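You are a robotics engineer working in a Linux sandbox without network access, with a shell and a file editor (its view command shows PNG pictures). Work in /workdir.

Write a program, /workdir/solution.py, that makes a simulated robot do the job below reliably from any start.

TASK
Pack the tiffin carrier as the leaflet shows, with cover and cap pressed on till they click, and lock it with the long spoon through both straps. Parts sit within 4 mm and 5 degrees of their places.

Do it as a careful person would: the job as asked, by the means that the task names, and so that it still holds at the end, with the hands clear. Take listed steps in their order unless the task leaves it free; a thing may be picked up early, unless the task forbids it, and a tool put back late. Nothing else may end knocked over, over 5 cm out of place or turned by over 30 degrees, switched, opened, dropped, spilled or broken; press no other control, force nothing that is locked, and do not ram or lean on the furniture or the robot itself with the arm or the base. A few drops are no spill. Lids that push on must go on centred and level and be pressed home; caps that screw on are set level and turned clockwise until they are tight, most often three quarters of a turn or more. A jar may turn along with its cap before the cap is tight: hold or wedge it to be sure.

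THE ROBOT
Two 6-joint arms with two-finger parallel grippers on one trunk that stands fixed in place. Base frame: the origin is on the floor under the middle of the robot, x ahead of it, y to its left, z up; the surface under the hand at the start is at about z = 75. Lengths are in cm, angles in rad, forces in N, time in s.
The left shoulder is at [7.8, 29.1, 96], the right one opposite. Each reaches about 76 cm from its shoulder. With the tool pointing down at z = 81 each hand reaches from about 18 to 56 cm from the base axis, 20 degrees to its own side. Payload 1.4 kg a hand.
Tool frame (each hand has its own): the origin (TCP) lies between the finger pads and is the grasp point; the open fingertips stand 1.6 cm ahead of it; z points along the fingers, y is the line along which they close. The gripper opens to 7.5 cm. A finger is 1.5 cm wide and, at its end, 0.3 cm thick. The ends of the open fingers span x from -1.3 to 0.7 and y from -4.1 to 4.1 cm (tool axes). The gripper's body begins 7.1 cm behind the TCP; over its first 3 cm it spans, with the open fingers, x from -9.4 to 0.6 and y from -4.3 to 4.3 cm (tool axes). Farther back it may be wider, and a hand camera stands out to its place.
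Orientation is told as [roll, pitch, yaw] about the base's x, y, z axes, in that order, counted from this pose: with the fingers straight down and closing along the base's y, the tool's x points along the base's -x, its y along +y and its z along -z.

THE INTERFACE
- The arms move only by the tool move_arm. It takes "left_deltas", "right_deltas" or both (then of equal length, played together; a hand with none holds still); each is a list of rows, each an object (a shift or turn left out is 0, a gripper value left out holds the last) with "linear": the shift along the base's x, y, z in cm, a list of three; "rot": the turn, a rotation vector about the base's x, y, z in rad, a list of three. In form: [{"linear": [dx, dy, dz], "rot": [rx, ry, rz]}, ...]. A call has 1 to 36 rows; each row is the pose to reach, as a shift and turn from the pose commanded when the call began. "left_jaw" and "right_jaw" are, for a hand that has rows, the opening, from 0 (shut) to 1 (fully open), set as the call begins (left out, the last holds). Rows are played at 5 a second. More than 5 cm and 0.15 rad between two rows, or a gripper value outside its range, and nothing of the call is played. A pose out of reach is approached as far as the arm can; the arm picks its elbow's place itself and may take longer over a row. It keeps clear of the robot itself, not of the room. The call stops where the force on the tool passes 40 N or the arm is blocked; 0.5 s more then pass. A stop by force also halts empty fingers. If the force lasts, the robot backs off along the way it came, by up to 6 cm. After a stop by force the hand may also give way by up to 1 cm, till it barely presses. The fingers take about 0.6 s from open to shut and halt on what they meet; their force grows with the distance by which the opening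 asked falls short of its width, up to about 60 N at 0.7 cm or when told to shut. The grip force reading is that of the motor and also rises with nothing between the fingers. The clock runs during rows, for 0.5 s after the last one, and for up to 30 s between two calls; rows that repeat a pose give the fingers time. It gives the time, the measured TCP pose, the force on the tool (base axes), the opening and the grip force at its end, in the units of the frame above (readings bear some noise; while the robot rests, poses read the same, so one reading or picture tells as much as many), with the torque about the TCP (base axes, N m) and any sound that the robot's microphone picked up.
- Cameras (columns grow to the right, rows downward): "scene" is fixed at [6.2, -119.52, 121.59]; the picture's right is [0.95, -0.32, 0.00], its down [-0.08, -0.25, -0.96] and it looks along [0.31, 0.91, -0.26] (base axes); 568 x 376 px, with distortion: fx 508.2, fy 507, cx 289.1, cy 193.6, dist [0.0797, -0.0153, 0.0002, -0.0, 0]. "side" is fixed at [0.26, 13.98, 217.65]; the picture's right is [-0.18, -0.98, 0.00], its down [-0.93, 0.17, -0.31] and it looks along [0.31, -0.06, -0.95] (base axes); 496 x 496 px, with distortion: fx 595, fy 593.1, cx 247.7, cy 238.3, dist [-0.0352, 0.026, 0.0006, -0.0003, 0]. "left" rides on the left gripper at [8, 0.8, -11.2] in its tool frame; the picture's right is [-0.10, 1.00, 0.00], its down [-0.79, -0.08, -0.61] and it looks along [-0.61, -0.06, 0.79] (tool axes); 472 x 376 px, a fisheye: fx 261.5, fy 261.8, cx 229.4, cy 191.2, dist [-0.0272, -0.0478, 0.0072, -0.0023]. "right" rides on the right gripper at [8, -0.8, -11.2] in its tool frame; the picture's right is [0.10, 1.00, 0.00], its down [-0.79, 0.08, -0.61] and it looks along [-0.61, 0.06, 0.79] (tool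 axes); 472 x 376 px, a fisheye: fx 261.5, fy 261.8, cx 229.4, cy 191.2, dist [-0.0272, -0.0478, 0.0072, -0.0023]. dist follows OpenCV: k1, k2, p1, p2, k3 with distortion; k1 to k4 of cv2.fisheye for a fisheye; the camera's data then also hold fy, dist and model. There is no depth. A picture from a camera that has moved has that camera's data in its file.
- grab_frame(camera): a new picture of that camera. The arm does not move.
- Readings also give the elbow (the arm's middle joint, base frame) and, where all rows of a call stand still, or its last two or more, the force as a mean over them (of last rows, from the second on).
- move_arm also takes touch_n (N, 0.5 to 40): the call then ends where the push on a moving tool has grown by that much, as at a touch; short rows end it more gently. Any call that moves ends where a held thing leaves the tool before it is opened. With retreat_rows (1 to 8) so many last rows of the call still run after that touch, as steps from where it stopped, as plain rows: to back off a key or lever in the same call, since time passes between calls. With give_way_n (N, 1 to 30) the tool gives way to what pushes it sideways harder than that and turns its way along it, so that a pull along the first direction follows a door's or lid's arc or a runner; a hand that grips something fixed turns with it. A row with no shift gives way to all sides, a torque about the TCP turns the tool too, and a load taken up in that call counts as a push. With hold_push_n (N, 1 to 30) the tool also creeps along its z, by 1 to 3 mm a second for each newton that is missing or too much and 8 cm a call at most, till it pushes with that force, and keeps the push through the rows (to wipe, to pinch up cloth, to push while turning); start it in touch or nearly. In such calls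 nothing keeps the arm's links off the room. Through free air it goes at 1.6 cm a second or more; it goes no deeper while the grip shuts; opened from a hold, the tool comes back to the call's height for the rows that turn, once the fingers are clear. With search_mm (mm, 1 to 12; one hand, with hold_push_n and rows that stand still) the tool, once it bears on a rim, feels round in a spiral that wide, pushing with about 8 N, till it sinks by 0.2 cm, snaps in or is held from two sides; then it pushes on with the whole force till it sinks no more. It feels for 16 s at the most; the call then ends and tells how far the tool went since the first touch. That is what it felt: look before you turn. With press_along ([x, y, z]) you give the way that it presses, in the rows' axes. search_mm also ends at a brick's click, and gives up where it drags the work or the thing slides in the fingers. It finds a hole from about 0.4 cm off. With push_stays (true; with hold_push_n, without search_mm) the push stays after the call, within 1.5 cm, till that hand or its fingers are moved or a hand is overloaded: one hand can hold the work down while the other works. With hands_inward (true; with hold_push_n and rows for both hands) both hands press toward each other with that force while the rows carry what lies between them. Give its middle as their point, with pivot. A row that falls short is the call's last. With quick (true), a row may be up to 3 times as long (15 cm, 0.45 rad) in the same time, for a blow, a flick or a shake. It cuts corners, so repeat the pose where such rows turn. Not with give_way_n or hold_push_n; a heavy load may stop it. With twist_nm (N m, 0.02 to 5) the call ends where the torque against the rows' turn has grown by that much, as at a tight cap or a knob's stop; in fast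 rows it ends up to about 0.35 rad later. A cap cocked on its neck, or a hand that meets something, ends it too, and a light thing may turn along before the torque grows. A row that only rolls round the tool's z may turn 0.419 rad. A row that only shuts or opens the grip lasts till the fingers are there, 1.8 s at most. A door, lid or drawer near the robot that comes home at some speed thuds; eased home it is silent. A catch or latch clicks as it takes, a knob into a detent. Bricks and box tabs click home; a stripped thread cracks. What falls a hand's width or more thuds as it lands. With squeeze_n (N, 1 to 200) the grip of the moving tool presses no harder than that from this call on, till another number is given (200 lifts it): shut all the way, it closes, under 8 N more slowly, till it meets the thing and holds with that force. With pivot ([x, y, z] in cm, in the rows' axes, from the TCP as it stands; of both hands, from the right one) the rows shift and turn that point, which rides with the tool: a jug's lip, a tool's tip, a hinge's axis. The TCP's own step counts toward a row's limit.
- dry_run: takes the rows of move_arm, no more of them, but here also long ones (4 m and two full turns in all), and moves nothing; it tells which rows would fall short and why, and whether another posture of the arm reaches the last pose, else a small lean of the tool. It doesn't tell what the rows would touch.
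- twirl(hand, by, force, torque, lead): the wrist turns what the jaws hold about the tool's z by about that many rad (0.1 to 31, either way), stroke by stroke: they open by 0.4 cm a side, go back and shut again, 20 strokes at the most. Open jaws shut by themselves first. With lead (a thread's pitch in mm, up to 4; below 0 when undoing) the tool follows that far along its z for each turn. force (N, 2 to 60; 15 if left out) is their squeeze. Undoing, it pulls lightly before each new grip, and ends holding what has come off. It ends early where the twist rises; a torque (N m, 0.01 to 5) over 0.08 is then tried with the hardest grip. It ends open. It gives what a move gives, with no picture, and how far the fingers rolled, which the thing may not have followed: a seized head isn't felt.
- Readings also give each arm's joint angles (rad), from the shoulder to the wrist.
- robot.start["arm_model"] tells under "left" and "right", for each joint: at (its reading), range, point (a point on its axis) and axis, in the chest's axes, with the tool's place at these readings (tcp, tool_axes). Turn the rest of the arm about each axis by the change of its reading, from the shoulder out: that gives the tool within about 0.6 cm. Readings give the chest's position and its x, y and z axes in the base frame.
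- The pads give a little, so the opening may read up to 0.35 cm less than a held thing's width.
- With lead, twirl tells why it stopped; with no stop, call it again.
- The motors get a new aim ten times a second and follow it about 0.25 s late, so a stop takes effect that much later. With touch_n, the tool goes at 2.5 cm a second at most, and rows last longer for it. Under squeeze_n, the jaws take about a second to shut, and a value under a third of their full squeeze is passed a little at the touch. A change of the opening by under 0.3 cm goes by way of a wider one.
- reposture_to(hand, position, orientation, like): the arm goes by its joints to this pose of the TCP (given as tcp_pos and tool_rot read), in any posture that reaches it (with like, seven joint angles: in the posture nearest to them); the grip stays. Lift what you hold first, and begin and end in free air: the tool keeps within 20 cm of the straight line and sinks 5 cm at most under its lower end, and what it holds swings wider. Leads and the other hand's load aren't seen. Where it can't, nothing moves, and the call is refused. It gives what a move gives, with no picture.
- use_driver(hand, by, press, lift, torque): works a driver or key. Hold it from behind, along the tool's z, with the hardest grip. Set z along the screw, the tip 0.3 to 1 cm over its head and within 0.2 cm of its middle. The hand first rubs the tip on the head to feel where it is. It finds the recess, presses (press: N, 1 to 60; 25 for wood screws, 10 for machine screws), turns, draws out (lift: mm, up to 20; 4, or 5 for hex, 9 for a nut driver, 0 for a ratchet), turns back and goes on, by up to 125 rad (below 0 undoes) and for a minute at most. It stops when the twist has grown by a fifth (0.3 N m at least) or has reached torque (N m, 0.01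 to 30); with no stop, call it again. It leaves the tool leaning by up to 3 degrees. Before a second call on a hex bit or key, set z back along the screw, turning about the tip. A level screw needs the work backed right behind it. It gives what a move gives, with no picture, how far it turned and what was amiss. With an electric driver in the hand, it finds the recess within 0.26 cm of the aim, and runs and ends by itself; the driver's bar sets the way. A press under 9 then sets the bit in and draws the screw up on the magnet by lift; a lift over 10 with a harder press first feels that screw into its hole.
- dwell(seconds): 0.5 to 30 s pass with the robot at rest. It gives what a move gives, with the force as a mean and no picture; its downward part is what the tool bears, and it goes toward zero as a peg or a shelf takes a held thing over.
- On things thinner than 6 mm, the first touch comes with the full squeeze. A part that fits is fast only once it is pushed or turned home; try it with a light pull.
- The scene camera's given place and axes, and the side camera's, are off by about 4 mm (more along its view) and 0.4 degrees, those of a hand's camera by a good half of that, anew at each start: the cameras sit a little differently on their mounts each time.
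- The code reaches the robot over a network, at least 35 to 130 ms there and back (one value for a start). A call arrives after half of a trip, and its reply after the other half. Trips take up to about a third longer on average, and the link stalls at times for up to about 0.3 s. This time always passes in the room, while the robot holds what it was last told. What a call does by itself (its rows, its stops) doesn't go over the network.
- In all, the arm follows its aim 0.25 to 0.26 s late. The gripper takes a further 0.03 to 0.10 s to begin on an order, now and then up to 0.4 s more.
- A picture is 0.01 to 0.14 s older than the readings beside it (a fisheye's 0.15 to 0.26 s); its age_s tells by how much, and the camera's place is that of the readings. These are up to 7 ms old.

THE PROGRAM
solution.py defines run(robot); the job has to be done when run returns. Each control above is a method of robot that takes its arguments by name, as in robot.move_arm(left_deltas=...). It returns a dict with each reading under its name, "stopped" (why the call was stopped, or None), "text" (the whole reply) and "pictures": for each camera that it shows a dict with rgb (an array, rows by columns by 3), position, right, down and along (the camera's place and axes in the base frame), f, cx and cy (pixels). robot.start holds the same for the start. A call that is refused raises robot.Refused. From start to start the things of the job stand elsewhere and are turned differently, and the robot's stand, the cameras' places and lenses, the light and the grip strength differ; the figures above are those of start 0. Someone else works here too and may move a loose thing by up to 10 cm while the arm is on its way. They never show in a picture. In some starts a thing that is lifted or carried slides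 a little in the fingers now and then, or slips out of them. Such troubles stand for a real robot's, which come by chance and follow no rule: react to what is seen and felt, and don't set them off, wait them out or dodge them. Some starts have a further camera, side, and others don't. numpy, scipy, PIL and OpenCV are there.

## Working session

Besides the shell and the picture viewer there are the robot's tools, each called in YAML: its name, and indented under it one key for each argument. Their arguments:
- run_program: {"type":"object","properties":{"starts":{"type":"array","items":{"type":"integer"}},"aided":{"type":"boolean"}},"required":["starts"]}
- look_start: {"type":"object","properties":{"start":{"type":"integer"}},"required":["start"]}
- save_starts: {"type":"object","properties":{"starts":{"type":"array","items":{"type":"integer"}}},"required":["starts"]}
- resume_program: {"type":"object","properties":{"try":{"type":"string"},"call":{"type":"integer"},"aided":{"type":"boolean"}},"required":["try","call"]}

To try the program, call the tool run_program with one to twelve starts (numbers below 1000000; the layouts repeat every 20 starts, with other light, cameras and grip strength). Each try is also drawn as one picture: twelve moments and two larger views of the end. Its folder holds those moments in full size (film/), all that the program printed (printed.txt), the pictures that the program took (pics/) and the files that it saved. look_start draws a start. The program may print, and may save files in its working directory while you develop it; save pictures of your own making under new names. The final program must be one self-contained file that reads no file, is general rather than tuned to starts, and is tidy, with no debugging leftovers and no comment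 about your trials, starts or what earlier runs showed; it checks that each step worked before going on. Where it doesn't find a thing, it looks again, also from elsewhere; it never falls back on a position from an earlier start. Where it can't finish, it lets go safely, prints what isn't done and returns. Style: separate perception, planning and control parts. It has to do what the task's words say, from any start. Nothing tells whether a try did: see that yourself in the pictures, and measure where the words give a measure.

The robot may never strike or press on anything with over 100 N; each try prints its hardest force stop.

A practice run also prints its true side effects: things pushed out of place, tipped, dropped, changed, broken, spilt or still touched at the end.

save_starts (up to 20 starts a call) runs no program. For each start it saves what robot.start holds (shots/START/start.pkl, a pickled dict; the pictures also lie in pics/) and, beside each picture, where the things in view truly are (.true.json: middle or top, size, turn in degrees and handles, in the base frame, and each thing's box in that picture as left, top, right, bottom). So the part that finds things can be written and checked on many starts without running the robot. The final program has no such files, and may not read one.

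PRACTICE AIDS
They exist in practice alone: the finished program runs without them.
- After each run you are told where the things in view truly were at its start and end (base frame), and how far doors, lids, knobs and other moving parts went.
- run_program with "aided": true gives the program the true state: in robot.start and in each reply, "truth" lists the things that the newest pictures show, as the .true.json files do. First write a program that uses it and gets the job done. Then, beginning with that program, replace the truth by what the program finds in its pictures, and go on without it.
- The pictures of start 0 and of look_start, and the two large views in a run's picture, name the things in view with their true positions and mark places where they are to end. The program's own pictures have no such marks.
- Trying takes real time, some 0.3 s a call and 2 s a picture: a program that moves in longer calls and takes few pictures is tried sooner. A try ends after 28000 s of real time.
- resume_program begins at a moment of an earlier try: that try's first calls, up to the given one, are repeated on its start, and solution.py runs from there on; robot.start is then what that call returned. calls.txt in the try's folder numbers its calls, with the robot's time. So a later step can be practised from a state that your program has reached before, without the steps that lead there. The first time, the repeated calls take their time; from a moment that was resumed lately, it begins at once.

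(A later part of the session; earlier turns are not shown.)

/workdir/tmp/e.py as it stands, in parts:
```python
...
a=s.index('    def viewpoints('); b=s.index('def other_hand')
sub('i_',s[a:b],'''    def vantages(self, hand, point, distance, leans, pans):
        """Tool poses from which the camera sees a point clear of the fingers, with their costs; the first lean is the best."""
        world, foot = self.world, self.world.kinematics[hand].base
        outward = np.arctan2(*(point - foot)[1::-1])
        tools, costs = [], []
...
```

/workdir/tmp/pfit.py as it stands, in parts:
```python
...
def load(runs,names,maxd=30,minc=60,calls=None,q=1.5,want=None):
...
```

run_program:
  starts: [117,120,121,122,123,124,125,126,127,128,129,130]

```text
start 117: the program ran to its end; ended at 756 s after 423 calls; force stops 0; side effects: none; picture: runs/056_start117/film.png
truly, at the start (base frame, cm): carrier frame middle [51.5, 2.7, 82.6], turned -89.0 degrees; dal tin middle [36.5, 24.3, 77.8], turned 151.0 degrees; rice tin middle [43.7, -13.1, 77.8], turned 75.0 degrees; bread tin middle [39.1, 45.7, 77.8], turned 26.0 degrees; pickle pot middle [50.5, 30.0, 77.1], turned -144.0 degrees; carrier lid middle [40.9, -29.8, 77.8], turned 151.0 degrees; locking spoon middle [56.5, -21.2, 76.9], turned -92.0 degrees; dal cover middle [51.5, 16.7, 76.5], turned -23.0 degrees; pot cap middle [35.4, 4.1, 75.5], turned 83.0 degrees; first tiffin board middle [45.8, 31.0, 75.4], turned -90.0 degrees; second tiffin board middle [50.5, -22.9, 76.0], turned -92.0 degrees; tumbler middle [63.0, 19.5, 79.6], turned -90.0 degrees; toothpick holder middle [37.8, -46.1, 76.4], turned -46.0 degrees; teaspoon middle [59.5, 33.0, 75.7], turned -84.0 degrees; holder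 cap middle [35.4, -48.4, 76.4], turned -49.0 degrees
truly, at the end (base frame, cm): carrier frame middle [51.5, 2.8, 82.6], turned -88.0 degrees; dal tin middle [51.4, 2.9, 77.4], turned 92.0 degrees; rice tin middle [51.4, 2.9, 81.4], turned 92.0 degrees; bread tin middle [51.4, 2.9, 85.4], turned -88.0 degrees; pickle pot middle [51.4, 2.9, 85.1], turned 129.0 degrees; carrier lid middle [51.4, 2.8, 89.4], turned 92.0 degrees; locking spoon middle [51.5, 1.4, 88.3], turned -89.0 degrees; dal cover middle [51.4, 2.9, 78.4], turned -51.0 degrees; pot cap middle [51.4, 2.9, 86.2], turned 39.0 degrees; holder cap middle [35.4, -48.4, 76.4], turned -49.0 degrees; toothpick holder middle [37.8, -46.1, 76.4], turned -46.0 degrees; curry plate middle [39.6, -61.7, 76.4], turned -50.0 degrees; first tiffin board middle [45.8, 31.0, 75.4], turned -90.0 degrees; jug lid middle [58.2, -70.2, 97.0], turned 28.0 degrees; second tiffin board middle [50.5, -22.9, 76.0], turned -92.0 degrees; water jug middle [56.0, -71.4, 85.9], turned 28.0 degrees
The carrier is packed and locked.

start 120: the program ran to its end; ended at 890 s after 453 calls; force stops 0; side effects: none; picture: runs/056_start120/film.png
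truly, at the start (base frame, cm): carrier frame middle [47.6, 3.5, 82.6], turned -116.0 degrees; dal tin middle [33.0, 21.8, 77.8], turned -93.0 degrees; rice tin middle [32.0, -16.4, 77.8], turned -171.0 degrees; bread tin middle [32.5, 36.6, 77.8], turned 92.0 degrees; pickle pot middle [45.6, 44.7, 77.1], turned 26.0 degrees; carrier lid middle [33.6, -33.9, 77.8], turned 72.0 degrees; locking spoon middle [48.0, -21.5, 76.9], turned -90.0 degrees; dal cover middle [33.1, 2.6, 75.7], turned 23.0 degrees; pot cap middle [42.5, 33.5, 76.3], turned -20.0 degrees; first tiffin board middle [39.2, 29.4, 75.4], turned -93.0 degrees; second tiffin board middle [42.0, -23.5, 76.0], turned -90.0 degrees; tumbler middle [58.0, 19.5, 79.6], turned -90.0 degrees; teaspoon middle [54.5, 33.0, 75.7], turned -84.0 degrees; mug middle [71.5, 17.5, 79.7], turned 110.0 degrees
truly, at the end (base frame, cm): carrier frame middle [36.9, -1.3, 82.6], turned -90.0 degrees; dal tin middle [36.9, -1.4, 77.4], turned -90.0 degrees; rice tin middle [36.9, -1.4, 81.4], turned -89.0 degrees; bread tin middle [36.8, -1.4, 85.4], turned -90.0 degrees; pickle pot middle [36.8, -1.5, 85.1], turned -64.0 degrees; carrier lid middle [37.0, -1.3, 89.4], turned 90.0 degrees; locking spoon middle [36.9, -2.7, 88.3], turned -90.0 degrees; dal cover middle [36.9, -1.4, 78.4], turned 113.0 degrees; pot cap middle [36.8, -1.5, 86.2], turned -110.0 degrees; holder cap middle [30.4, -48.4, 76.4], turned -49.0 degrees; toothpick holder middle [32.8, -46.1, 76.4], turned -46.0 degrees; curry plate middle [34.6, -61.7, 76.4], turned -50.0 degrees; first tiffin board middle [39.2, 29.4, 75.4], turned -93.0 degrees; jug lid middle [53.2, -70.2, 97.0], turned 28.0 degrees; second tiffin board middle [42.0,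 -23.5, 76.0], turned -90.0 degrees; water jug middle [51.0, -71.4, 85.9], turned 28.0 degrees
Taking it up again: the cover is not where it was
The carrier is packed and locked.

start 121: the program ran to its end; ended at 922 s after 494 calls; force stops 0; side effects: none; picture: runs/056_start121/film.png
truly, at the start (base frame, cm): carrier frame middle [44.0, -6.3, 82.6], turned 14.0 degrees; dal tin middle [40.1, 13.0, 77.8], turned -90.0 degrees; rice tin middle [36.5, -22.6, 77.8], turned 155.0 degrees; bread tin middle [37.9, 31.3, 77.8], turned 144.0 degrees; pickle pot middle [51.1, 27.9, 77.1], turned -116.0 degrees; carrier lid middle [38.9, -42.0, 77.8], turned -24.0 degrees; locking spoon middle [52.9, -31.0, 76.9], turned -87.0 degrees; dal cover middle [52.3, 12.5, 76.5], turned -90.0 degrees; pot cap middle [50.1, 37.7, 76.1], turned -169.0 degrees; holder cap middle [35.4, -58.4, 76.4], turned -49.0 degrees; toothpick holder middle [37.8, -56.1, 76.4], turned -46.0 degrees; first tiffin board middle [45.8, 21.0, 75.4], turned -90.0 degrees; second tiffin board middle [47.0, -33.2, 76.0], turned -87.0 degrees; curry plate middle [39.6, -71.7, 76.4], turned -50.0 degrees; teaspoon middle [59.5, 23.0, 75.7], turned -84.0 degrees; tumbler middle [63.0, 9.5, 79.6], turned -90.0 degrees
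truly, at the end (base frame, cm): carrier frame middle [44.3, -1.7, 82.6], turned -90.0 degrees; dal tin middle [44.2, -1.6, 77.4], turned -90.0 degrees; rice tin middle [44.4, -1.7, 81.4], turned -90.0 degrees; bread tin middle [44.3, -1.7, 85.4], turned 90.0 degrees; pickle pot middle [44.3, -1.7, 85.1], turned 168.0 degrees; carrier lid middle [44.4, -1.7, 89.4], turned -90.0 degrees; locking spoon middle [44.4, -3.2, 88.3], turned -90.0 degrees; dal cover middle [44.2, -1.6, 78.4], turned 1.0 degrees; pot cap middle [44.3, -1.7, 86.2], turned 113.0 degrees; holder cap middle [35.4, -58.4, 76.4], turned -49.0 degrees; toothpick holder middle [37.8, -56.1, 76.4], turned -46.0 degrees; second tiffin board middle [47.0, -33.2, 76.0], turned -87.0 degrees; curry plate middle [39.6, -71.7, 76.4], turned -50.0 degrees; first tiffin board middle [45.8, 21.0, 75.4], turned -90.0 degrees
Taking it up again: stopped in row 13 (right hand): the held thing left the tool; the commanded pose is now the measured one
The carrier is packed and locked.

start 122: the program ran to its end; ended at 823 s after 444 calls; force stops 0; side effects: none; picture: runs/056_start122/film.png
truly, at the start (base frame, cm): carrier frame middle [54.4, 4.1, 82.6], turned -32.0 degrees; dal tin middle [41.9, 23.4, 77.8], turned 11.0 degrees; rice tin middle [39.6, -10.8, 77.8], turned -91.0 degrees; bread tin middle [40.2, 48.0, 77.8], turned -68.0 degrees; pickle pot middle [57.5, 52.3, 76.3], turned 177.0 degrees; carrier lid middle [46.1, -33.7, 77.8], turned 94.0 degrees; locking spoon middle [54.9, -21.3, 76.9], turned -85.0 degrees; dal cover middle [40.1, 5.4, 75.7], turned -82.0 degrees; pot cap middle [45.8, 35.1, 76.3], turned 117.0 degrees; holder cap middle [35.5, -48.4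, 76.4], turned -49.0 degrees; toothpick holder middle [37.9, -46.1, 76.4], turned -46.0 degrees; curry plate middle [39.6, -61.7, 76.4], turned -50.0 degrees; first tiffin board middle [44.6, 32.5, 75.4], turned -89.0 degrees; second tiffin board middle [49.1, -23.9, 76.0], turned -85.0 degrees; jug lid middle [58.2, -70.2, 97.0], turned 28.0 degrees; water jug middle [56.0, -71.4, 85.9], turned 28.0 degrees
truly, at the end (base frame, cm): carrier frame middle [45.2, 3.5, 82.6], turned -89.0 degrees; dal tin middle [45.1, 3.6, 77.4], turned -89.0 degrees; rice tin middle [45.1, 3.6, 81.4], turned -88.0 degrees; bread tin middle [45.2, 3.5, 85.4], turned 91.0 degrees; pickle pot middle [45.2, 3.5, 85.1], turned 178.0 degrees; carrier lid middle [45.2, 3.5, 89.4], turned 91.0 degrees; locking spoon middle [45.2, 2.0, 88.3], turned -88.0 degrees; dal cover middle [45.1, 3.6, 78.4], turned -141.0 degrees; pot cap middle [45.2, 3.5, 86.2], turned 119.0 degrees; holder cap middle [35.5, -48.4, 76.4], turned -49.0 degrees; toothpick holder middle [37.9, -46.1, 76.4], turned -46.0 degrees; curry plate middle [39.6, -61.7, 76.4], turned -50.0 degrees; first tiffin board middle [44.6, 32.5, 75.4], turned -89.0 degrees; jug lid middle [58.2, -70.2, 97.0], turned 28.0 degrees; second tiffin board middle [49.1, -23.9, 76.0], turned -85.0 degrees; water jug middle [56.0, -71.4, 85.9], turned 28.0 degrees
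The carrier is packed and locked.

start 123: the program ran to its end; ended at 804 s after 429 calls; force stops 0; side effects: none; picture: runs/056_start123/film.png
truly, at the start (base frame, cm): carrier frame middle [42.2, 3.1, 82.6], turned -89.0 degrees; dal tin middle [40.1, 19.0, 77.8], turned 94.0 degrees; rice tin middle [31.3, -12.8, 77.8], turned -74.0 degrees; bread tin middle [30.1, 39.0, 77.8], turned -90.0 degrees; pickle pot middle [24.7, 28.9, 77.1], turned -159.0 degrees; carrier lid middle [31.3, -33.6, 77.8], turned 30.0 degrees; locking spoon middle [46.2, -21.3, 76.9], turned -84.0 degrees; dal cover middle [40.9, 33.3, 76.5], turned 178.0 degrees; pot cap middle [29.3, 3.8, 75.5], turned 52.0 degrees; tumbler middle [53.0, 19.5, 79.6], turned -90.0 degrees; first tiffin board middle [35.8, 31.0, 75.4], turned -90.0 degrees; second tiffin board middle [40.5, -24.0, 76.0], turned -84.0 degrees; teaspoon middle [49.5, 33.0, 75.7], turned -84.0 degrees; mug middle [66.5, 17.5, 79.7], turned 110.0 degrees; toothpick holder middle [27.8, -46.1, 76.4], turned -46.0 degrees
truly, at the end (base frame, cm): carrier frame middle [42.1, 3.1, 82.6], turned -88.0 degrees; dal tin middle [42.0, 3.2, 77.4], turned 92.0 degrees; rice tin middle [42.1, 3.2, 81.4], turned -88.0 degrees; bread tin middle [42.0, 3.2, 85.4], turned -88.0 degrees; pickle pot middle [42.0, 3.2, 85.1], turned 129.0 degrees; carrier lid middle [42.2, 3.0, 89.4], turned 92.0 degrees; locking spoon middle [42.2, 1.7, 88.3], turned -88.0 degrees; dal cover middle [42.0, 3.2, 78.4], turned -91.0 degrees; pot cap middle [42.0, 3.2, 86.2], turned 160.0 degrees; holder cap middle [25.4, -48.4, 76.4], turned -49.0 degrees; toothpick holder middle [27.8, -46.1, 76.4], turned -46.0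 degrees; curry plate middle [29.6, -61.7, 76.4], turned -50.0 degrees; first tiffin board middle [35.8, 31.0, 75.4], turned -90.0 degrees; jug lid middle [48.2, -70.2, 97.0], turned 28.0 degrees; water jug middle [46.0, -71.4, 85.9], turned 28.0 degrees; second tiffin board middle [40.5, -24.0, 76.0], turned -84.0 degrees
Taking it up again: the bread is not where it was
Taking it up again: stopped in row 12 (right hand): the held thing left the tool; the commanded pose is now the measured one
The carrier is packed and locked.

start 124: the program ran to its end; ended at 997 s after 522 calls; force stops 0; side effects: none; picture: runs/056_start124/film.png
truly, at the start (base frame, cm): carrier frame middle [41.9, -6.7, 82.6], turned 35.0 degrees; dal tin middle [32.7, 25.0, 77.8], turned -122.0 degrees; rice tin middle [34.3, -23.8, 77.8], turned -121.0 degrees; bread tin middle [40.4, 43.5, 77.0], turned -162.0 degrees; pickle pot middle [53.0, 36.4, 76.9], turned -14.0 degrees; carrier lid middle [35.0, -43.5, 77.8], turned 88.0 degrees; locking spoon middle [49.2, -32.8, 76.9], turned -95.0 degrees; dal cover middle [47.3, 12.5, 76.5], turned -90.0 degrees; pot cap middle [37.6, 7.7, 76.3], turned 153.0 degrees; holder cap middle [30.4, -58.4, 76.4], turned -49.0 degrees; toothpick holder middle [32.8, -56.1, 76.4], turned -46.0 degrees; first tiffin board middle [40.8, 21.0, 75.4], turned -90.0 degrees; curry plate middle [34.6, -71.7, 76.4], turned -50.0 degrees; second tiffin board middle [43.0, -34.2, 76.0], turned -95.0 degrees; jug lid middle [53.2, -80.2, 97.0], turned 28.0 degrees; teaspoon middle [54.5, 23.0, 75.7], turned -84.0 degrees
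truly, at the end (base frame, cm): carrier frame middle [39.3, -7.3, 82.6], turned 68.0 degrees; dal tin middle [39.3, -7.3, 77.4], turned -112.0 degrees; rice tin middle [39.2, -7.3, 81.4], turned -112.0 degrees; bread tin middle [39.3, -7.2, 85.4], turned 68.0 degrees; pickle pot middle [39.2, -7.1, 85.1], turned 175.0 degrees; carrier lid middle [39.4, -7.3, 89.4], turned 68.0 degrees; locking spoon middle [38.9, -8.6, 88.3], turned -112.0 degrees; dal cover middle [39.3, -7.3, 78.4], turned -22.0 degrees; pot cap middle [39.2, -7.1, 86.2], turned 85.0 degrees; toothpick holder middle [32.8, -56.1, 76.4], turned -46.0 degrees; holder cap middle [30.4, -58.4, 76.4], turned -49.0 degrees; second tiffin board middle [43.0, -34.2, 76.0], turned -95.0 degrees; curry plate middle [34.6, -71.7, 76.4], turned -50.0 degrees; first tiffin board middle [40.8, 21.0, 75.4], turned -90.0 degrees; jug lid middle [53.2, -80.2, 97.0], turned 28.0 degrees
The carrier is packed and locked.

start 125: the program ran to its end; ended at 916 s after 487 calls; force stops 0; side effects: none; picture: runs/056_start125/film.png
truly, at the start (base frame, cm): carrier frame middle [57.1, 0.1, 82.6], turned -109.0 degrees; dal tin middle [38.6, 18.0, 77.8], turned -92.0 degrees; rice tin middle [39.7, -0.6, 77.0], turned 18.0 degrees; bread tin middle [35.7, 35.9, 77.8], turned -46.0 degrees; pickle pot middle [49.2, 43.0, 76.8], turned -172.0 degrees; carrier lid middle [42.2, -38.0, 77.8], turned 33.0 degrees; locking spoon middle [55.4, -24.8, 76.9], turned -81.0 degrees; dal cover middle [50.8, 17.2, 76.5], turned -92.0 degrees; pot cap middle [58.3, 45.8, 75.5], turned -107.0 degrees; toothpick holder middle [37.8, -51.1, 76.4], turned -46.0 degrees; holder cap middle [35.4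, -53.4, 76.4], turned -49.0 degrees; first tiffin board middle [44.5, 25.9, 75.4], turned -92.0 degrees; second tiffin board middle [49.8, -27.7, 76.0], turned -81.0 degrees; curry plate middle [39.6, -66.7, 76.4], turned -50.0 degrees; teaspoon middle [59.5, 28.0, 75.7], turned -84.0 degrees; tumbler middle [63.0, 14.5, 79.6], turned -90.0 degrees
truly, at the end (base frame, cm): carrier frame middle [42.7, 2.6, 82.6], turned -68.0 degrees; dal tin middle [42.6, 2.6, 77.4], turned -68.0 degrees; rice tin middle [42.7, 2.4, 81.4], turned 112.0 degrees; bread tin middle [42.6, 2.6, 85.4], turned -69.0 degrees; pickle pot middle [42.7, 2.7, 85.1], turned 33.0 degrees; carrier lid middle [42.8, 2.5, 89.4], turned 111.0 degrees; locking spoon middle [43.2, 1.3, 88.3], turned -68.0 degrees; dal cover middle [42.6, 2.6, 78.4], turned 20.0 degrees; pot cap middle [42.7, 2.7, 86.2], turned -86.0 degrees; holder cap middle [35.4, -53.4, 76.4], turned -49.0 degrees; toothpick holder middle [37.8, -51.1, 76.4], turned -46.0 degrees; curry plate middle [39.6, -66.7, 76.4], turned -50.0 degrees; first tiffin board middle [44.5, 25.9, 75.4], turned -92.0 degrees; second tiffin board middle [49.8, -27.7, 76.0], turned -81.0 degrees; jug lid middle [58.2, -75.2, 97.0], turned 28.0 degrees
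The carrier is packed and locked.

start 126: the program ran to its end; ended at 1306 s after 658 calls; force stops 0; side effects: none; picture: runs/056_start126/film.png
truly, at the start (base frame, cm): carrier frame middle [46.0, -4.1, 82.6], turned -75.0 degrees; dal tin middle [37.6, 14.5, 77.8], turned -2.0 degrees; rice tin middle [29.7, -18.4, 77.8], turned -71.0 degrees; bread tin middle [41.3, 43.6, 77.6], turned 159.0 degrees; pickle pot middle [24.7, 44.9, 76.3], turned 1.0 degrees; carrier lid middle [28.7, -38.1, 77.8], turned -140.0 degrees; locking spoon middle [45.0, -27.9, 76.9], turned -94.0 degrees; dal cover middle [31.9, 0.5, 75.7], turned -74.0 degrees; pot cap middle [23.5, 30.1, 76.1], turned 170.0 degrees; first tiffin board middle [35.8, 26.0, 75.4], turned -90.0 degrees; tumbler middle [53.0, 14.5, 79.6], turned -90.0 degrees; teaspoon middle [49.5, 28.0, 75.7], turned -84.0 degrees; second tiffin board middle [38.9, -29.6, 76.0], turned -94.0 degrees; mug middle [66.5, 12.5, 79.7], turned 110.0 degrees
truly, at the end (base frame, cm): carrier frame middle [34.5, -4.6, 82.6], turned -67.0 degrees; dal tin middle [34.4, -4.5, 77.4], turned -67.0 degrees; rice tin middle [34.4, -4.6, 81.4], turned 113.0 degrees; bread tin middle [34.5, -4.6, 85.4], turned 112.0 degrees; pickle pot middle [34.4, -4.6, 85.1], turned 158.0 degrees; carrier lid middle [34.4, -4.7, 89.4], turned -67.0 degrees; locking spoon middle [35.0, -5.9, 88.3], turned -67.0 degrees; dal cover middle [34.4, -4.5, 78.4], turned -141.0 degrees; pot cap middle [34.4, -4.6, 86.2], turned -119.0 degrees; toothpick holder middle [27.9, -51.1, 76.4], turned -46.0 degrees; holder cap middle [25.5, -53.4, 76.4], turned -49.0 degrees; curry plate middle [29.6, -66.7, 76.4],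 turned -50.0 degrees; second tiffin board middle [38.9, -29.6, 76.0], turned -94.0 degrees; first tiffin board middle [35.9, 26.0, 75.4], turned -90.0 degrees; jug lid middle [48.2, -75.2, 97.0], turned 28.0 degrees; water jug middle [46.0, -76.4, 85.9], turned 28.0 degrees
Taking it up again: stopped in row 18 (left hand): the held thing left the tool; the commanded pose is now the measured one
Taking it up again: stopped in row 10 (left hand): the held thing left the tool; the commanded pose is now the measured one
Taking it up again: stopped in row 15 (left hand): the held thing left the tool; the commanded pose is now the measured one
The carrier is packed and locked.

start 127: the program ran to its end; ended at 1048 s after 589 calls; force stops 0; side effects: none; picture: runs/056_start127/film.png
truly, at the start (base frame, cm): carrier frame middle [50.4, -14.5, 82.6], turned -131.0 degrees; dal tin middle [32.9, 2.5, 77.8], turned -153.0 degrees; rice tin middle [40.6, -28.7, 77.8], turned -179.0 degrees; bread tin middle [32.5, 27.9, 77.7], turned -114.0 degrees; pickle pot middle [51.0, 34.4, 76.3], turned -119.0 degrees; carrier lid middle [34.9, -51.5, 77.8], turned 104.0 degrees; locking spoon middle [49.7, -41.2, 76.9], turned -93.0 degrees; dal cover middle [33.3, -15.9, 75.7], turned 59.0 degrees; pot cap middle [45.7, 13.8, 76.3], turned 59.0 degrees; first tiffin board middle [40.8, 11.0, 75.4], turned -90.0 degrees; teaspoon middle [54.5, 13.0, 75.7], turned -84.0 degrees; second tiffin board middle [43.6, -43.0, 76.0], turned -93.0 degrees; tumbler middle [58.0, -0.5, 79.6], turned -90.0 degrees
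truly, at the end (base frame, cm): carrier frame middle [51.9, -14.7, 82.6], turned -67.0 degrees; dal tin middle [51.9, -14.9, 77.4], turned 113.0 degrees; rice tin middle [51.8, -14.7, 81.4], turned 113.0 degrees; bread tin middle [51.8, -14.7, 85.4], turned 113.0 degrees; pickle pot middle [51.9, -14.7, 85.1], turned 65.0 degrees; carrier lid middle [52.0, -14.7, 89.4], turned 113.0 degrees; locking spoon middle [52.5, -16.0, 88.3], turned -66.0 degrees; dal cover middle [51.9, -14.9, 78.4], turned 5.0 degrees; pot cap middle [51.9, -14.7, 86.2], turned 22.0 degrees; second tiffin board middle [43.6, -43.0, 76.0], turned -93.0 degrees; toothpick holder middle [32.8, -66.1, 76.4], turned -46.0 degrees; holder cap middle [30.4, -68.4, 76.4], turned -49.0 degrees
Taking it up again: the carrier is not where it was
Taking it up again: stopped in row 25 (right hand): the held thing left the tool; the commanded pose is now the measured one
The carrier is packed and locked.

start 128: the program ran to its end; ended at 948 s after 484 calls; force stops 0; side effects: none; picture: runs/056_start128/film.png
truly, at the start (base frame, cm): carrier frame middle [55.4, -16.1, 82.6], turned -112.0 degrees; dal tin middle [39.7, 5.0, 77.8], turned -88.0 degrees; rice tin middle [37.3, -24.1, 77.5], turned -14.0 degrees; bread tin middle [40.4, 26.6, 77.8], turned 94.0 degrees; pickle pot middle [49.4, 13.5, 77.1], turned 119.0 degrees; carrier lid middle [40.6, -46.9, 77.8], turned -61.0 degrees; locking spoon middle [53.0, -41.5, 76.9], turned -90.0 degrees; dal cover middle [51.9, 4.9, 76.5], turned -88.0 degrees; pot cap middle [42.3, 16.2, 76.3], turned -123.0 degrees; second tiffin board middle [47.0, -43.5, 76.0], turned -90.0 degrees; first tiffin board middle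 [45.2, 13.2, 75.4], turned -88.0 degrees
truly, at the end (base frame, cm): carrier frame middle [43.6, -9.8, 82.6], turned -66.0 degrees; dal tin middle [43.6, -9.9, 77.4], turned -66.0 degrees; rice tin middle [43.6, -10.0, 81.4], turned -66.0 degrees; bread tin middle [43.5, -9.8, 85.4], turned 114.0 degrees; pickle pot middle [43.6, -9.9, 85.1], turned 99.0 degrees; carrier lid middle [43.5, -9.8, 89.4], turned -65.0 degrees; locking spoon middle [44.1, -11.2, 88.3], turned -66.0 degrees; dal cover middle [43.6, -9.9, 78.4], turned -80.0 degrees; pot cap middle [43.6, -9.9, 86.2], turned 85.0 degrees; toothpick holder middle [37.8, -66.1, 76.4], turned -46.0 degrees; second tiffin board middle [47.0, -43.5, 76.0], turned -90.0 degrees; holder cap middle [35.4, -68.4, 76.4], turned -49.0 degrees
Taking it up again: stopped in row 22 (right hand): the held thing left the tool; the commanded pose is now the measured one
Taking it up again: no way to go on was found
Taking it up again: no way to go on was found
The carrier is packed and locked.

start 129: the program ran to its end; ended at 1022 s after 535 calls; force stops 0; side effects: none; picture: runs/056_start129/film.png
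truly, at the start (base frame, cm): carrier frame middle [52.3, -13.0, 82.6], turned 12.0 degrees; dal tin middle [45.1, 3.0, 77.8], turned -90.0 degrees; rice tin middle [48.1, -28.0, 77.8], turned 21.0 degrees; bread tin middle [47.6, 22.3, 77.8], turned -95.0 degrees; pickle pot middle [57.6, 31.2, 76.3], turned -1.0 degrees; carrier lid middle [51.8, -52.9, 77.8], turned 167.0 degrees; locking spoon middle [62.4, -39.5, 76.9], turned -90.0 degrees; dal cover middle [57.3, 2.5, 76.5], turned -90.0 degrees; pot cap middle [37.7, 13.6, 75.9], turned -116.0 degrees; second tiffin board middle [56.4, -41.5, 76.0], turned -90.0 degrees; first tiffin board middle [50.8, 11.0, 75.4], turned -90.0 degrees; tumbler middle [68.0, -0.5, 79.6], turned -90.0 degrees
truly, at the end (base frame, cm): carrier frame middle [47.6, -11.8, 82.6], turned -68.0 degrees; dal tin middle [47.6, -11.8, 77.4], turned -68.0 degrees; rice tin middle [47.6, -11.8, 81.4], turned -68.0 degrees; bread tin middle [47.5, -11.7, 85.4], turned -68.0 degrees; pickle pot middle [47.6, -11.7, 85.1], turned -23.0 degrees; carrier lid middle [47.8, -11.8, 89.4], turned -69.0 degrees; locking spoon middle [48.1, -12.7, 88.3], turned -69.0 degrees; dal cover middle [47.6, -11.8, 78.4], turned -114.0 degrees; pot cap middle [47.6, -11.7, 86.2], turned -139.0 degrees; toothpick holder middle [42.8, -66.1, 76.4], turned -46.0 degrees; holder cap middle [40.4, -68.4, 76.4], turned -49.0 degrees; second tiffin board middle [56.4, -41.5, 76.0], turned -90.0 degrees
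Taking it up again: the cover is not where it was
The carrier is packed and locked.

start 130: the program ran to its end; ended at 1117 s after 621 calls; force stops 0; side effects: none; picture: runs/056_start130/film.png
truly, at the start (base frame, cm): carrier frame middle [45.2, -17.0, 82.6], turned -145.0 degrees; dal tin middle [43.4, 0.1, 77.8], turned -75.0 degrees; rice tin middle [43.0, -34.9, 77.8], turned -136.0 degrees; bread tin middle [42.6, 23.2, 77.8], turned 48.0 degrees; pickle pot middle [62.7, 29.7, 76.3], turned 117.0 degrees; carrier lid middle [41.3, -51.9, 77.8], turned -54.0 degrees; locking spoon middle [58.0, -43.0, 76.9], turned -92.0 degrees; dal cover middle [57.1, 3.2, 76.5], turned -90.0 degrees; pot cap middle [54.9, 19.7, 76.3], turned 175.0 degrees; second tiffin board middle [51.9, -44.9, 76.0], turned -92.0 degrees; first tiffin board middle [50.6, 11.7, 75.4], turned -90.0 degrees
truly, at the end (base frame, cm): carrier frame middle [46.6, -18.4, 82.6], turned -68.0 degrees; dal tin middle [46.5, -18.4, 77.4], turned -68.0 degrees; rice tin middle [46.5, -18.3, 81.4], turned 112.0 degrees; bread tin middle [46.4, -18.4, 85.4], turned -68.0 degrees; pickle pot middle [46.5, -18.3, 85.1], turned 49.0 degrees; carrier lid middle [46.5, -18.4, 89.4], turned -68.0 degrees; locking spoon middle [47.1, -19.7, 88.3], turned -67.0 degrees; dal cover middle [46.5, -18.4, 78.4], turned -99.0 degrees; pot cap middle [46.5, -18.3, 86.2], turned 107.0 degrees; toothpick holder middle [42.8, -66.1, 76.4], turned -46.0 degrees; holder cap middle [40.4, -68.4, 76.4], turned -49.0 degrees; second tiffin board middle [51.9, -44.9, 76.0], turned -92.0 degrees
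Taking it up again: the carrier is not where it was
Taking it up again: the bread does not go in
The carrier is packed and locked.
```

```bash
cd /workdir; ls runs/056_start129 runs/056_start129/film; tail -60 runs/056_start129/calls.txt | cut -c1-170 | head -64; cat src/n_fitting.py
```

```text
runs/056_start129:
calls.txt
film
film.png
pics
printed.txt
solution.py

runs/056_start129/film:
00_0s.png
01_66s.png
02_92s.png
03_134s.png
04_173s.png
05_254s.png
06_320s.png
07_440s.png
08_552s.png
09_764s.png
10_893s.png
11_1022s.png
476 933.1 s grab_frame
477 935.7 s move_arm
478 935.8 s grab_frame
479 936.2 s grab_frame
480 938.5 s move_arm
481 938.7 s grab_frame
482 939.0 s grab_frame
483 942.0 s move_arm
484 942.1 s grab_frame
485 942.5 s grab_frame
486 944.9 s move_arm
487 945.0 s grab_frame
488 945.3 s grab_frame
489 947.3 s move_arm
490 949.2 s move_arm
491 951.0 s move_arm
492 951.2 s grab_frame
493 951.5 s grab_frame
494 953.5 s move_arm
495 955.3 s move_arm
496 957.2 s move_arm
497 957.3 s grab_frame
498 957.7 s grab_frame
499 959.6 s move_arm
500 961.5 s move_arm
501 961.6 s grab_frame
502 962.0 s grab_frame
503 964.9 s move_arm
504 965.1 s grab_frame
505 965.4 s grab_frame
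506 967.4 s move_arm
507 967.5 s grab_frame
508 967.9 s grab_frame
509 970.0 s move_arm
510 970.2 s grab_frame
511 970.5 s grab_frame
512 972.7 s move_arm
513 972.9 s grab_frame
514 973.2 s grab_frame
515 975.0 s move_arm
516 975.1 s grab_frame
517 975.5 s grab_frame
518 979.4 s move_arm
519 979.6 s grab_frame
520 979.9 s grab_frame
521 980.3 s dry_run
522 984.9 s move_arm
523 989.6 s move_arm
524 989.8 s dry_run
525 994.6 s move_arm
526 994.8 s grab_frame
527 995.2 s dry_run
528 1002.1 s move_arm
529 1002.3 s dry_run
530 1007.2 s move_arm
531 1012.0 s move_arm
532 1012.1 s grab_frame
533 1012.6 s dry_run
534 1017.4 s move_arm
535 1022.3 s move_arm


# ======================================================================================
# Control 4: bringing a held part to its seat, by sight.
# ======================================================================================

class Fitting:
    STRIDE, SHORT, DEEP, NUDGES = 3.5, 0.5, 0.9, 6
    RISES, FORCES = (0, 0, 0.2, 0.36, -0.2, -0.36), (7, 13, 20, 27)

    def __init__(self, watch, transfer):
        self.watch, self.rig, self.world = watch, watch.rig, watch.world
        self.name, self.hand, self.base = transfer.name, transfer.hand, SEATS[transfer.name][0]
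        self.seat = inverse(self.world.pose(self.base)) @ transfer.goal
        self.way, self.length = unit(run_up(self.name)), float(np.linalg.norm(run_up(self.name)))
        self.eyes, self.allowance = [self.hand], np.zeros(3)

    def aim(self, distance):
        """The tool's pose that has the part this far before its seat."""
        return self.world.pose(self.base) @ self.seat @ pose(self.way * distance + self.allowance) @ inverse(self.world.local[self.name])

    def stroke(self, start, end):
        return np.array([self.aim(distance) for distance in np.linspace(start, end, 18)])

    def misses(self, points):
        """How far some points of the part are from their places."""
        return apply(inverse(self.world.pose(self.base) @ self.seat) @ self.world.pose(self.name), points) - points

    def ahead(self, points=np.zeros((1, 3))):
        return float((self.misses(points) @ self.way).max())

    def on_the_way(self):
        miss = self.misses(np.zeros(3))
        return np.linalg.norm(miss - self.ahead() * self.way) < 1.5 and -1 < self.ahead() < self.length

    def look(self):
        seen = self.watch.glance(self.eyes, *dict.fromkeys((self.name, 'frame', self.base)))
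        if HIDDEN < seen[self.name] <= GOOD:
            raise Trouble('the %s is not seen in the hand' % self.name)
        return max(seen['frame'], seen[self.base]) > GOOD

    def move(self, distance, speed=0.6):
        touching = distance < gates_of(self.name)[0][0]
        stopped = self.rig.line(self.hand, self.aim(distance), speed, free=not touching)
        if stopped:
            raise Trouble(stopped)
        if touching:
            self.world.shake('frame', 0.04)
            self.world.shake(self.name, 0.04)
        self.look()

    def advance(self, distance):
        for step in np.linspace(self.ahead(), distance, int(abs(self.ahead() - distance) / self.STRIDE) + 2)[1:]:
            self.move(step)
            if self.ahead() > step + 1.0:
                raise Trouble('the %s is held up' % self.name)

    def pass_gate(self, gate, points):
        """Lines up before a narrow place and goes in; backs off and lines up again if the part is held up.
        The spoon's height is the hardest to judge, so it is tried higher and lower too."""
        if self.ahead(points) < gate - 0.35:
            return
        if self.name == 'spoon':
            tolerances = (0.3, 0.1, 0.05, 0.06, 0.02, 0.02)
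        else:
            tolerances = (0.06, 0.06, 0.3, 0.025, 0.025, 0.5) if self.name in ROUND else (0.05, 0.15, 0.3, 0.03, 0.02, 0.03)
        seat = self.seat
        for rise in self.RISES:
            self.seat = seat @ pose(Z * rise * (self.name == 'spoon'))
            self.advance(gate + self.SHORT)
            for _ in range(3):
                focus = self.world.local[self.name] @ pose(points.mean(0))
                onward = -(self.world.pose(self.name)[:3, :3] @ self.way)
                if not self.rig.trim(self.hand, self.aim(gate + self.SHORT), focus, tolerances, onward):
                    break
                self.look()
            self.move(max(gate - self.DEEP, -0.3), 0.35)
            if self.ahead(points) < gate - 0.35:
                self.allowance = np.zeros(3)
                return
            self.allowance = np.clip(self.allowance - 0.5 * self.misses(points).mean(0) * (1 - np.abs(self.way)), -0.17, 0.17)
        raise Trouble('the %s does not go in' % self.name)

    def press(self):
        """Presses ever harder till the part clicks, then eases off."""
        arm, centre = self.rig.arms[self.hand], self.world.local[self.name][:3, 3]
        for force in self.FORCES:
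            if arm.clicked or self.rig.press(self.hand, force, centre):
                break
        if not arm.astray:
            self.rig.press(self.hand, 1.0, centre)
        if not arm.clicked:
            raise Trouble('the %s did not click' % self.name)

    def bring_in(self):
        rig, arm = self.rig, self.rig.arms[self.hand]
        if not self.on_the_way():
            self.watch.park(other_hand(self.hand))
            rig.travel(self.hand, self.aim(self.length), None, (self.hand, self.stroke(self.length, 0)))
            self.world.shake(self.name, 0.08)
            self.world.shake('frame', 0.04)
        if self.name == 'spoon':
            self.post_lookout()
        if not self.look():
            self.watch.lost.add('frame')
            raise Trouble('the carrier is not where it was')
        arm.clicked = False
        for gate, points in gates_of(self.name):
            self.pass_gate(gate, points)
        if self.ahead() > 1.0:
            self.advance(0.6)
        if self.name == 'spoon':
            for _ in range(self.NUDGES):
                if not -0.14 < self.ahead() < 0.07:
                    self.move(-0.04, 0.35)
            return
        arm.bear(0.0)
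        self.move(-0.3, 0.35)
        if self.ahead() > 0.35:
            raise Trouble('the %s does not go home' % self.name)
        if self.name in PRESSED:
            self.press()

    def withdraw(self):
        if self.on_the_way():
            self.rig.go(self.hand, self.world.pose(self.hand) @ self.world.local[self.name] @ pose(self.way * (self.length - self.ahead()))
                        @ inverse(self.world.local[self.name]), 0.6, free=False)

    def post_lookout(self):
        """Has the other hand's camera watch the slots from the side."""
        world, planner, other = self.world, self.rig.planner, other_hand(self.hand)
        seat = world.pose(self.base) @ self.seat
        swept = np.vstack([planner.arm_points(self.hand) - seat[:3, 0] * gone for gone in np.linspace(0, self.ahead(), 4)])
        for _ in range(3):
            for tool in planner.lookouts(other, seat, swept):
                swerved = pose(2.0 * unit((tool - self.aim(0))[:3, 3])) @ self.stroke(self.ahead(), -1.5)
                route = self.rig.plan(other, tool, 0.0, (self.hand, swerved))
                if route is not None:
                    self.rig.drive(other, route)
                    self.eyes = [other, self.hand]
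                    return
```

View /workdir/runs/056_start129/film.png

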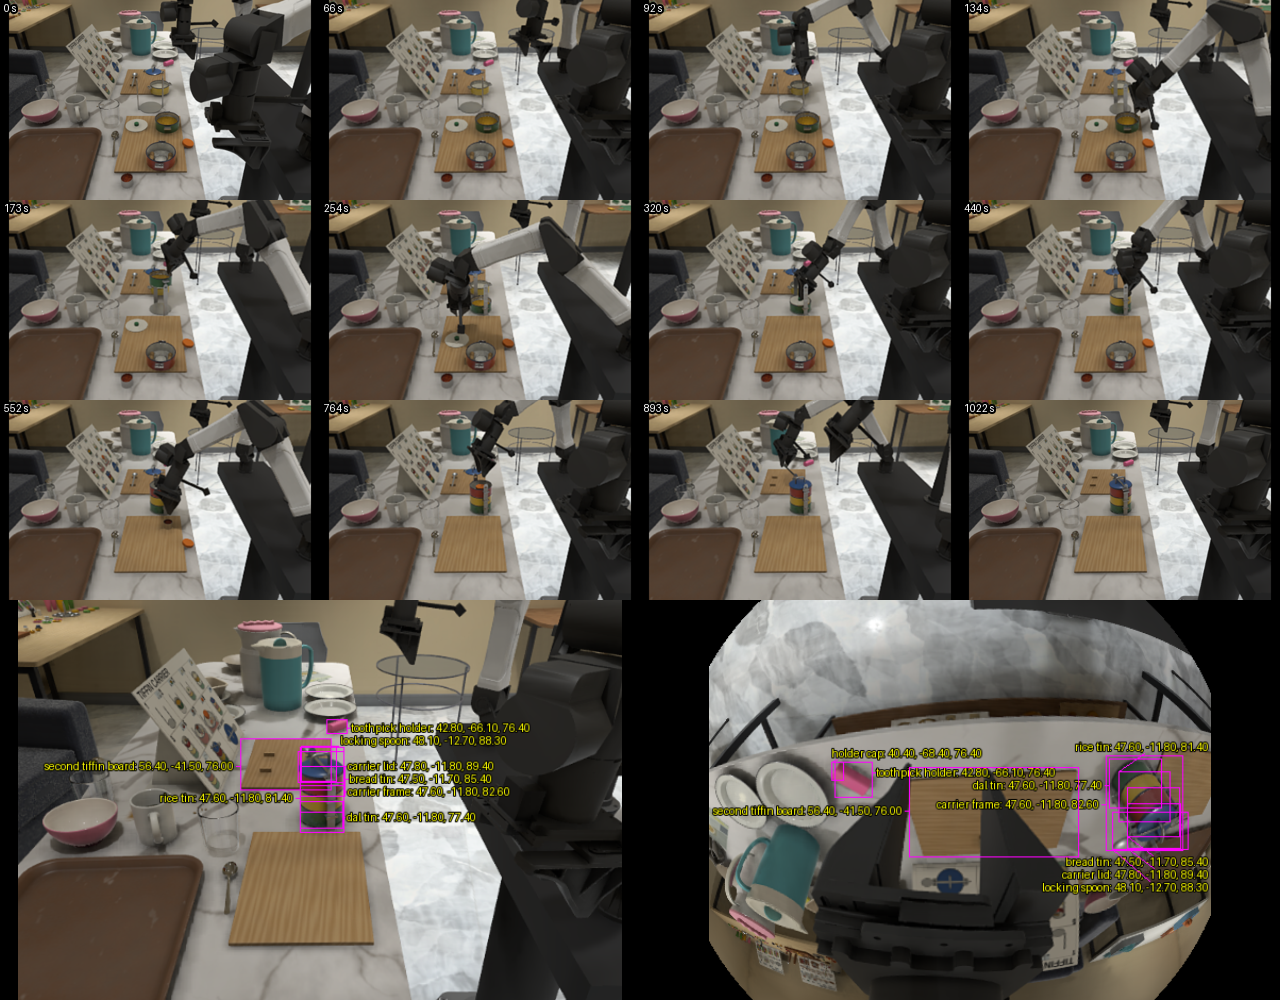

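```bash
cd /workdir; ls runs/056_start129/pics | tail -44 | tr '\n' ' '; cat src/o_handling.py | sed -n 60,165p; sed -n 60,118p src/p_job.py
```

```text
537_left.json 537_left.png 538_right.json 538_right.png 542_left.json 542_left.png 543_right.json 543_right.png 547_left.json 547_left.png 548_right.json 548_right.png 551_left.json 551_left.png 552_right.json 552_right.png 554_left.json 554_left.png 555_right.json 555_right.png 557_left.json 557_left.png 558_right.json 558_right.png 560_left.json 560_left.png 561_right.json 561_right.png 563_left.json 563_left.png 564_right.json 564_right.png 566_left.json 566_left.png 567_right.json 567_right.png 569_left.json 569_left.png 570_right.json 570_right.png 577_right.json 577_right.png 583_left.json 583_left.png         feeling = name == 'spoon' or (odd and width_of(name, grip) > CAP_HEIGHT)
        self.sink(hand, above(0), 0.4 if feeling else 0.1 * (name == 'cap'), free=not feeling)
        rig.grip(hand, 0)
        if not self.holds(hand, name):
            self.watch.lost.add(name)
            raise Trouble('the fingers missed the %s' % name)
        rise = (1.2 if name == 'frame' else 2.5) if world.parent[name] is None else odd * top
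        world.attach(name, hand)
        world.shake(name, 0.5 if odd else 0.15)
        rig.arms[hand].bear(MASSES[name], apply(world.local[name], Z))
        if rise:
            rig.go(hand, shifted(world.pose(hand), Z * rise), 0.8, free=not odd)
        if self.watch.glance([hand], name)[name] <= GOOD:
            raise Trouble('the %s is not seen in the hand' % name)

    def release(self, hand, name, parent):
        rig, world = self.rig, self.world
        world.attach(name, parent)
        rig.arms[hand].bear(0.0)
        rig.grip(hand, max(rig.arms[hand].opening, WIDTHS[name] - 0.3) + RELEASE_SPARE, squeeze_n=Arm.FULL_SQUEEZE)
        world.shake(name, 0.1)

    def set_down(self, transfer):
        rig, world, name, hand = self.rig, self.world, transfer.name, transfer.hand

        def above(height):
            return shifted(transfer.goal, Z * height) @ inverse(world.local[name])
        self.watch.park(other_hand(hand))
        rig.travel(hand, above(1.5))
        self.watch.glance([hand], name)
        if free_room(name, transfer.goal[None], self.planner.obstacles(but=['rests']))[0] < 0.5:
            raise Trouble('the spot for the %s is no longer free' % name)
        flat = name == 'spoon' and not np.allclose(transfer.goal, self.planner.rests)
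        ground = -self.planner.footroom(hand, above(0)) if flat else 0.0
        rig.go(hand, above(ground + 0.3), 0.5)
        rig.arms[hand].bear(0.0)
        rig.go(hand, above(ground - 0.3), 0.4, free=False)
        if name in ROLLING and drag_of(name, transfer.goal).any():
            rig.line(hand, shifted(world.pose(hand), drag_of(name, transfer.goal) - 1.3 * Z), 0.25, free=False, squeeze_n=4)
        if self.planner.held_amiss(name):
            self.watch.lost.add(name)
        self.release(hand, name, None)
        self.put_down.add(name)
        aslant = tilt_of(transfer.goal) > 0.01
        if aslant or flat:
            world.lower(name, 0.3)
        if aslant:
            self.watch.lost.add(name)
            rig.go(hand, world.pose(hand) @ pose(-2.5 * Z), 0.6)
        rig.go(hand, shifted(world.pose(hand), Z * Planner.HOVER))
        if not aslant:
            self.confirm(hand, name)

    def leave_here(self, name):
        """Brings a held thing over the table, lowers it till it touches something, and lets go of it."""
        rig, world, hand = self.rig, self.world, self.world.parent[name]
        short = world.before_boards(spines(name, world.pose(name)[None])).max()
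        if short > 0:
            rig.go(hand, shifted(world.pose(hand), X * short), 0.5, touch_n=10)
        rig.line(hand, shifted(world.pose(hand), -Z * self.planner.footroom(hand, world.pose(hand))), 0.5, free=False, touch_n=5)
        self.release(hand, name, None)
        world.lower(name, 0.5)

    def seat(self, transfer):
        self.fitting = Fitting(self.watch, transfer)
        self.fitting.bring_in()
        self.leave_seated()

    def leave_seated(self):
        """Lets go of a part at its seat, draws the hand away and looks how the part sits."""
        fitting, self.fitting = self.fitting, None
        name, hand = fitting.name, fitting.hand
        if self.rig.arms[hand].clicked:
            self.clicked.add(name)
        self.release(hand, name, fitting.base)
        if name == 'spoon':
            self.world.sink_spoon()
        seen = self.watch.glance(fitting.eyes, name, 'frame')[name]
        self.rig.go(hand, shifted(self.world.pose(hand), Z * self.planner.lift(name)), 1.0)
        if max(seen, self.watch.glance(fitting.eyes, name, 'frame')[name]) <= GOOD:
            self.watch.lost.add(name)

    def recover(self):
        """After a trouble: finds out what the hands still hold, and gets them up into free air."""
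        rig, world = self.rig, self.world
        for hand in HANDS:
            rig.steady(hand)
            for name in world.children(hand):
                rig.grip(hand, 0)
                if not self.holds(hand, name):
                    rig.arms[hand].bear(0.0)
                    world.lower(name, 3.0)
                    self.watch.lost.add(name)
        fitting = self.fitting
        if fitting and world.parent[fitting.name] == fitting.hand:
            if fitting.name in PRESSED and rig.arms[fitting.hand].clicked:
                self.leave_seated()
            else:
                fitting.withdraw()
        self.fitting = None
        for hand in HANDS:
            if not world.children(hand):
                rig.grip(hand, max(rig.arms[hand].opening, 1.5))
                rise = self.planner.headroom(hand)
                if rise > 0:
                    rig.go(hand, shifted(world.pose(hand), Z * rise), 1.0)
            self.hands.seat(transfer)
        else:
            self.hands.set_down(transfer)
        self.transfer = None

    def place_frame(self):
        """Gets the frame to a place where all parts can be brought to it."""
        if self.transfer is None and 'frame' in self.hands.put_down and self.planner.stands_level('frame'):
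            return True
        transfer = self.planner.toward_station()
        if transfer is None and self.world.parent['frame'] is None:
            return True
        self.carry_out(transfer)
        return False

    def pack(self, name):
        if self.hands.is_home(name):
            return True
        transfer = self.planner.toward_seat(name)
        if transfer is None:
            if name in self.world.held() and not self.planner.barred:
                self.hands.leave_here(name)
            self.planner.barred = []
            self.watch.lost.update({name} - set(self.world.held()))
        self.carry_out(transfer)
        return False

    def inspect(self):
        """A last look at the finished carrier, with the hands clear of it."""
        if not self.pack('spoon'):
            return False
        for view in self.watch.views_of(self.world.pose('lid')[:3, 3], 24, 1):
            self.watch.observe(view, ['frame', 'lid', 'spoon'])
        for hand in HANDS:
            self.watch.park(hand)
        self.todo = [name for name in ORDER if not self.hands.is_home(name)]
        return 'spoon' not in self.todo

    def let_go(self):
        """Puts down whatever is held and takes both hands away."""
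        for attempt in range(5):
            try:
                self.hands.recover()
                for name in self.world.held():
                    transfer = self.planner.to_spot(name) if attempt < 3 else None
                    if transfer is None:
                        self.hands.leave_here(name)
                        self.hands.recover()
                    else:
                        self.carry_out(transfer)
                for hand in HANDS:
                    self.watch.park(hand)
                return
            except Trouble as trouble:
                print('While letting go:', trouble)


def run(robot):
    Job(robot).run()
```

```bash
cd /workdir; cat > tmp/z1.py <<'E'
import cv2, json, numpy as np, sys
d='/workdir/runs/056_start129/pics/'
ims=[]
for n in ('554','557','560','563','566','569'):
    im=cv2.imread(d+n+'_left.png'); ims.append((n,im))
rows=[]
full=ims[0][1]
x0,y0,w,h=150,60,200,130
t=[cv2.putText(cv2.resize(im[y0:y0+h,x0:x0+w],None,fx=3,fy=3,interpolation=cv2.INTER_CUBIC),n,(5,20),0,0.7,(0,255,255),2) for n,im in ims]
cv2.imwrite('/workdir/tmp/a.jpg',np.vstack([np.hstack(t[i:i+2]) for i in (0,2,4)]))
cv2.imwrite('/workdir/tmp/b.jpg',np.hstack([full,cv2.imread(d+'564_right.png'),cv2.imread(d+'567_right.png')]))
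for n in ('555','558','561','564','567','570'):
    print(n,json.load(open(d+n+'_right.json'))['position'])
E
python3 tmp/z1.py; grep -n "def is_home" -A22 src/o_handling.py; grep -n "def sink_spoon" -A14 src/f_world.py
```

```text
555 [41.63, -11.48, 96.23]
558 [41.33, -10.83, 96.28]
561 [41.29, -10.4, 96.19]
564 [41.18, -10.28, 96.25]
567 [41.18, -10.27, 96.32]
570 [41.45, -10.05, 102.65]
28:    def is_home(self, name):
29-        """Whether a part was last seen at its seat, and clicked if it has to."""
30-        if self.world.parent[name] != SEATS[name][0] or name in self.watch.lost or (name in PRESSED and name not in self.clicked):
31-            return False
32-        shift, turned = seat_error(name, self.world.local[name])
33-        return name in PRESSED or (shift < 0.36 and turned < 0.075)
34-
35-    def sink(self, hand, tool, beyond, free):
36-        """Lowers the open fingers to a pose, aiming some way beyond it, and further if they stay short of it."""
37-        for further in (0, 0.2, 0.4):
38-            self.rig.go(hand, shifted(tool, -Z * (beyond + further)), 0.5, free=free and not further)
39-            short = (self.world.pose(hand) - tool)[2, 3]
40-            if short < 0.12:
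41-                break
42-        if short > 0.5:
43-            raise Trouble('the fingers are held up')
44-
45-    def pick(self, transfer):
46-        rig, world, name, hand, grip = self.rig, self.world, transfer.name, transfer.hand, transfer.grip
47-
48-        def above(height):
49-            return shifted(world.pose(name) @ grip, Z * height)
50-        self.watch.park(other_hand(hand))
202:    def sink_spoon(self):
203-        """The spoon, let go of in the slots, has sunk onto their floors."""
204-        local = self.local['spoon']
205-        self.put('spoon', upright((*local[:2, 3], SLOT[0] + 0.13), yaw_of(local)), spread_of(0.18, 0.06, 0.012, 0.02), 'frame')
206-
207-    def topmost(self, name):
208-        """The highest of the parts that stand on a thing, or the thing itself."""
209-        return max([name] + [self.topmost(child) for child in self.children(name) if child != 'spoon'], key=lambda part: self.pose(part)[2, 3])
210-
211-    def children(self, name):
212-        return [child for child, parent in self.parent.items() if parent == name]
213-
214-    def held(self):
215-        return [name for name, parent in self.parent.items() if parent in HANDS]
216-
```

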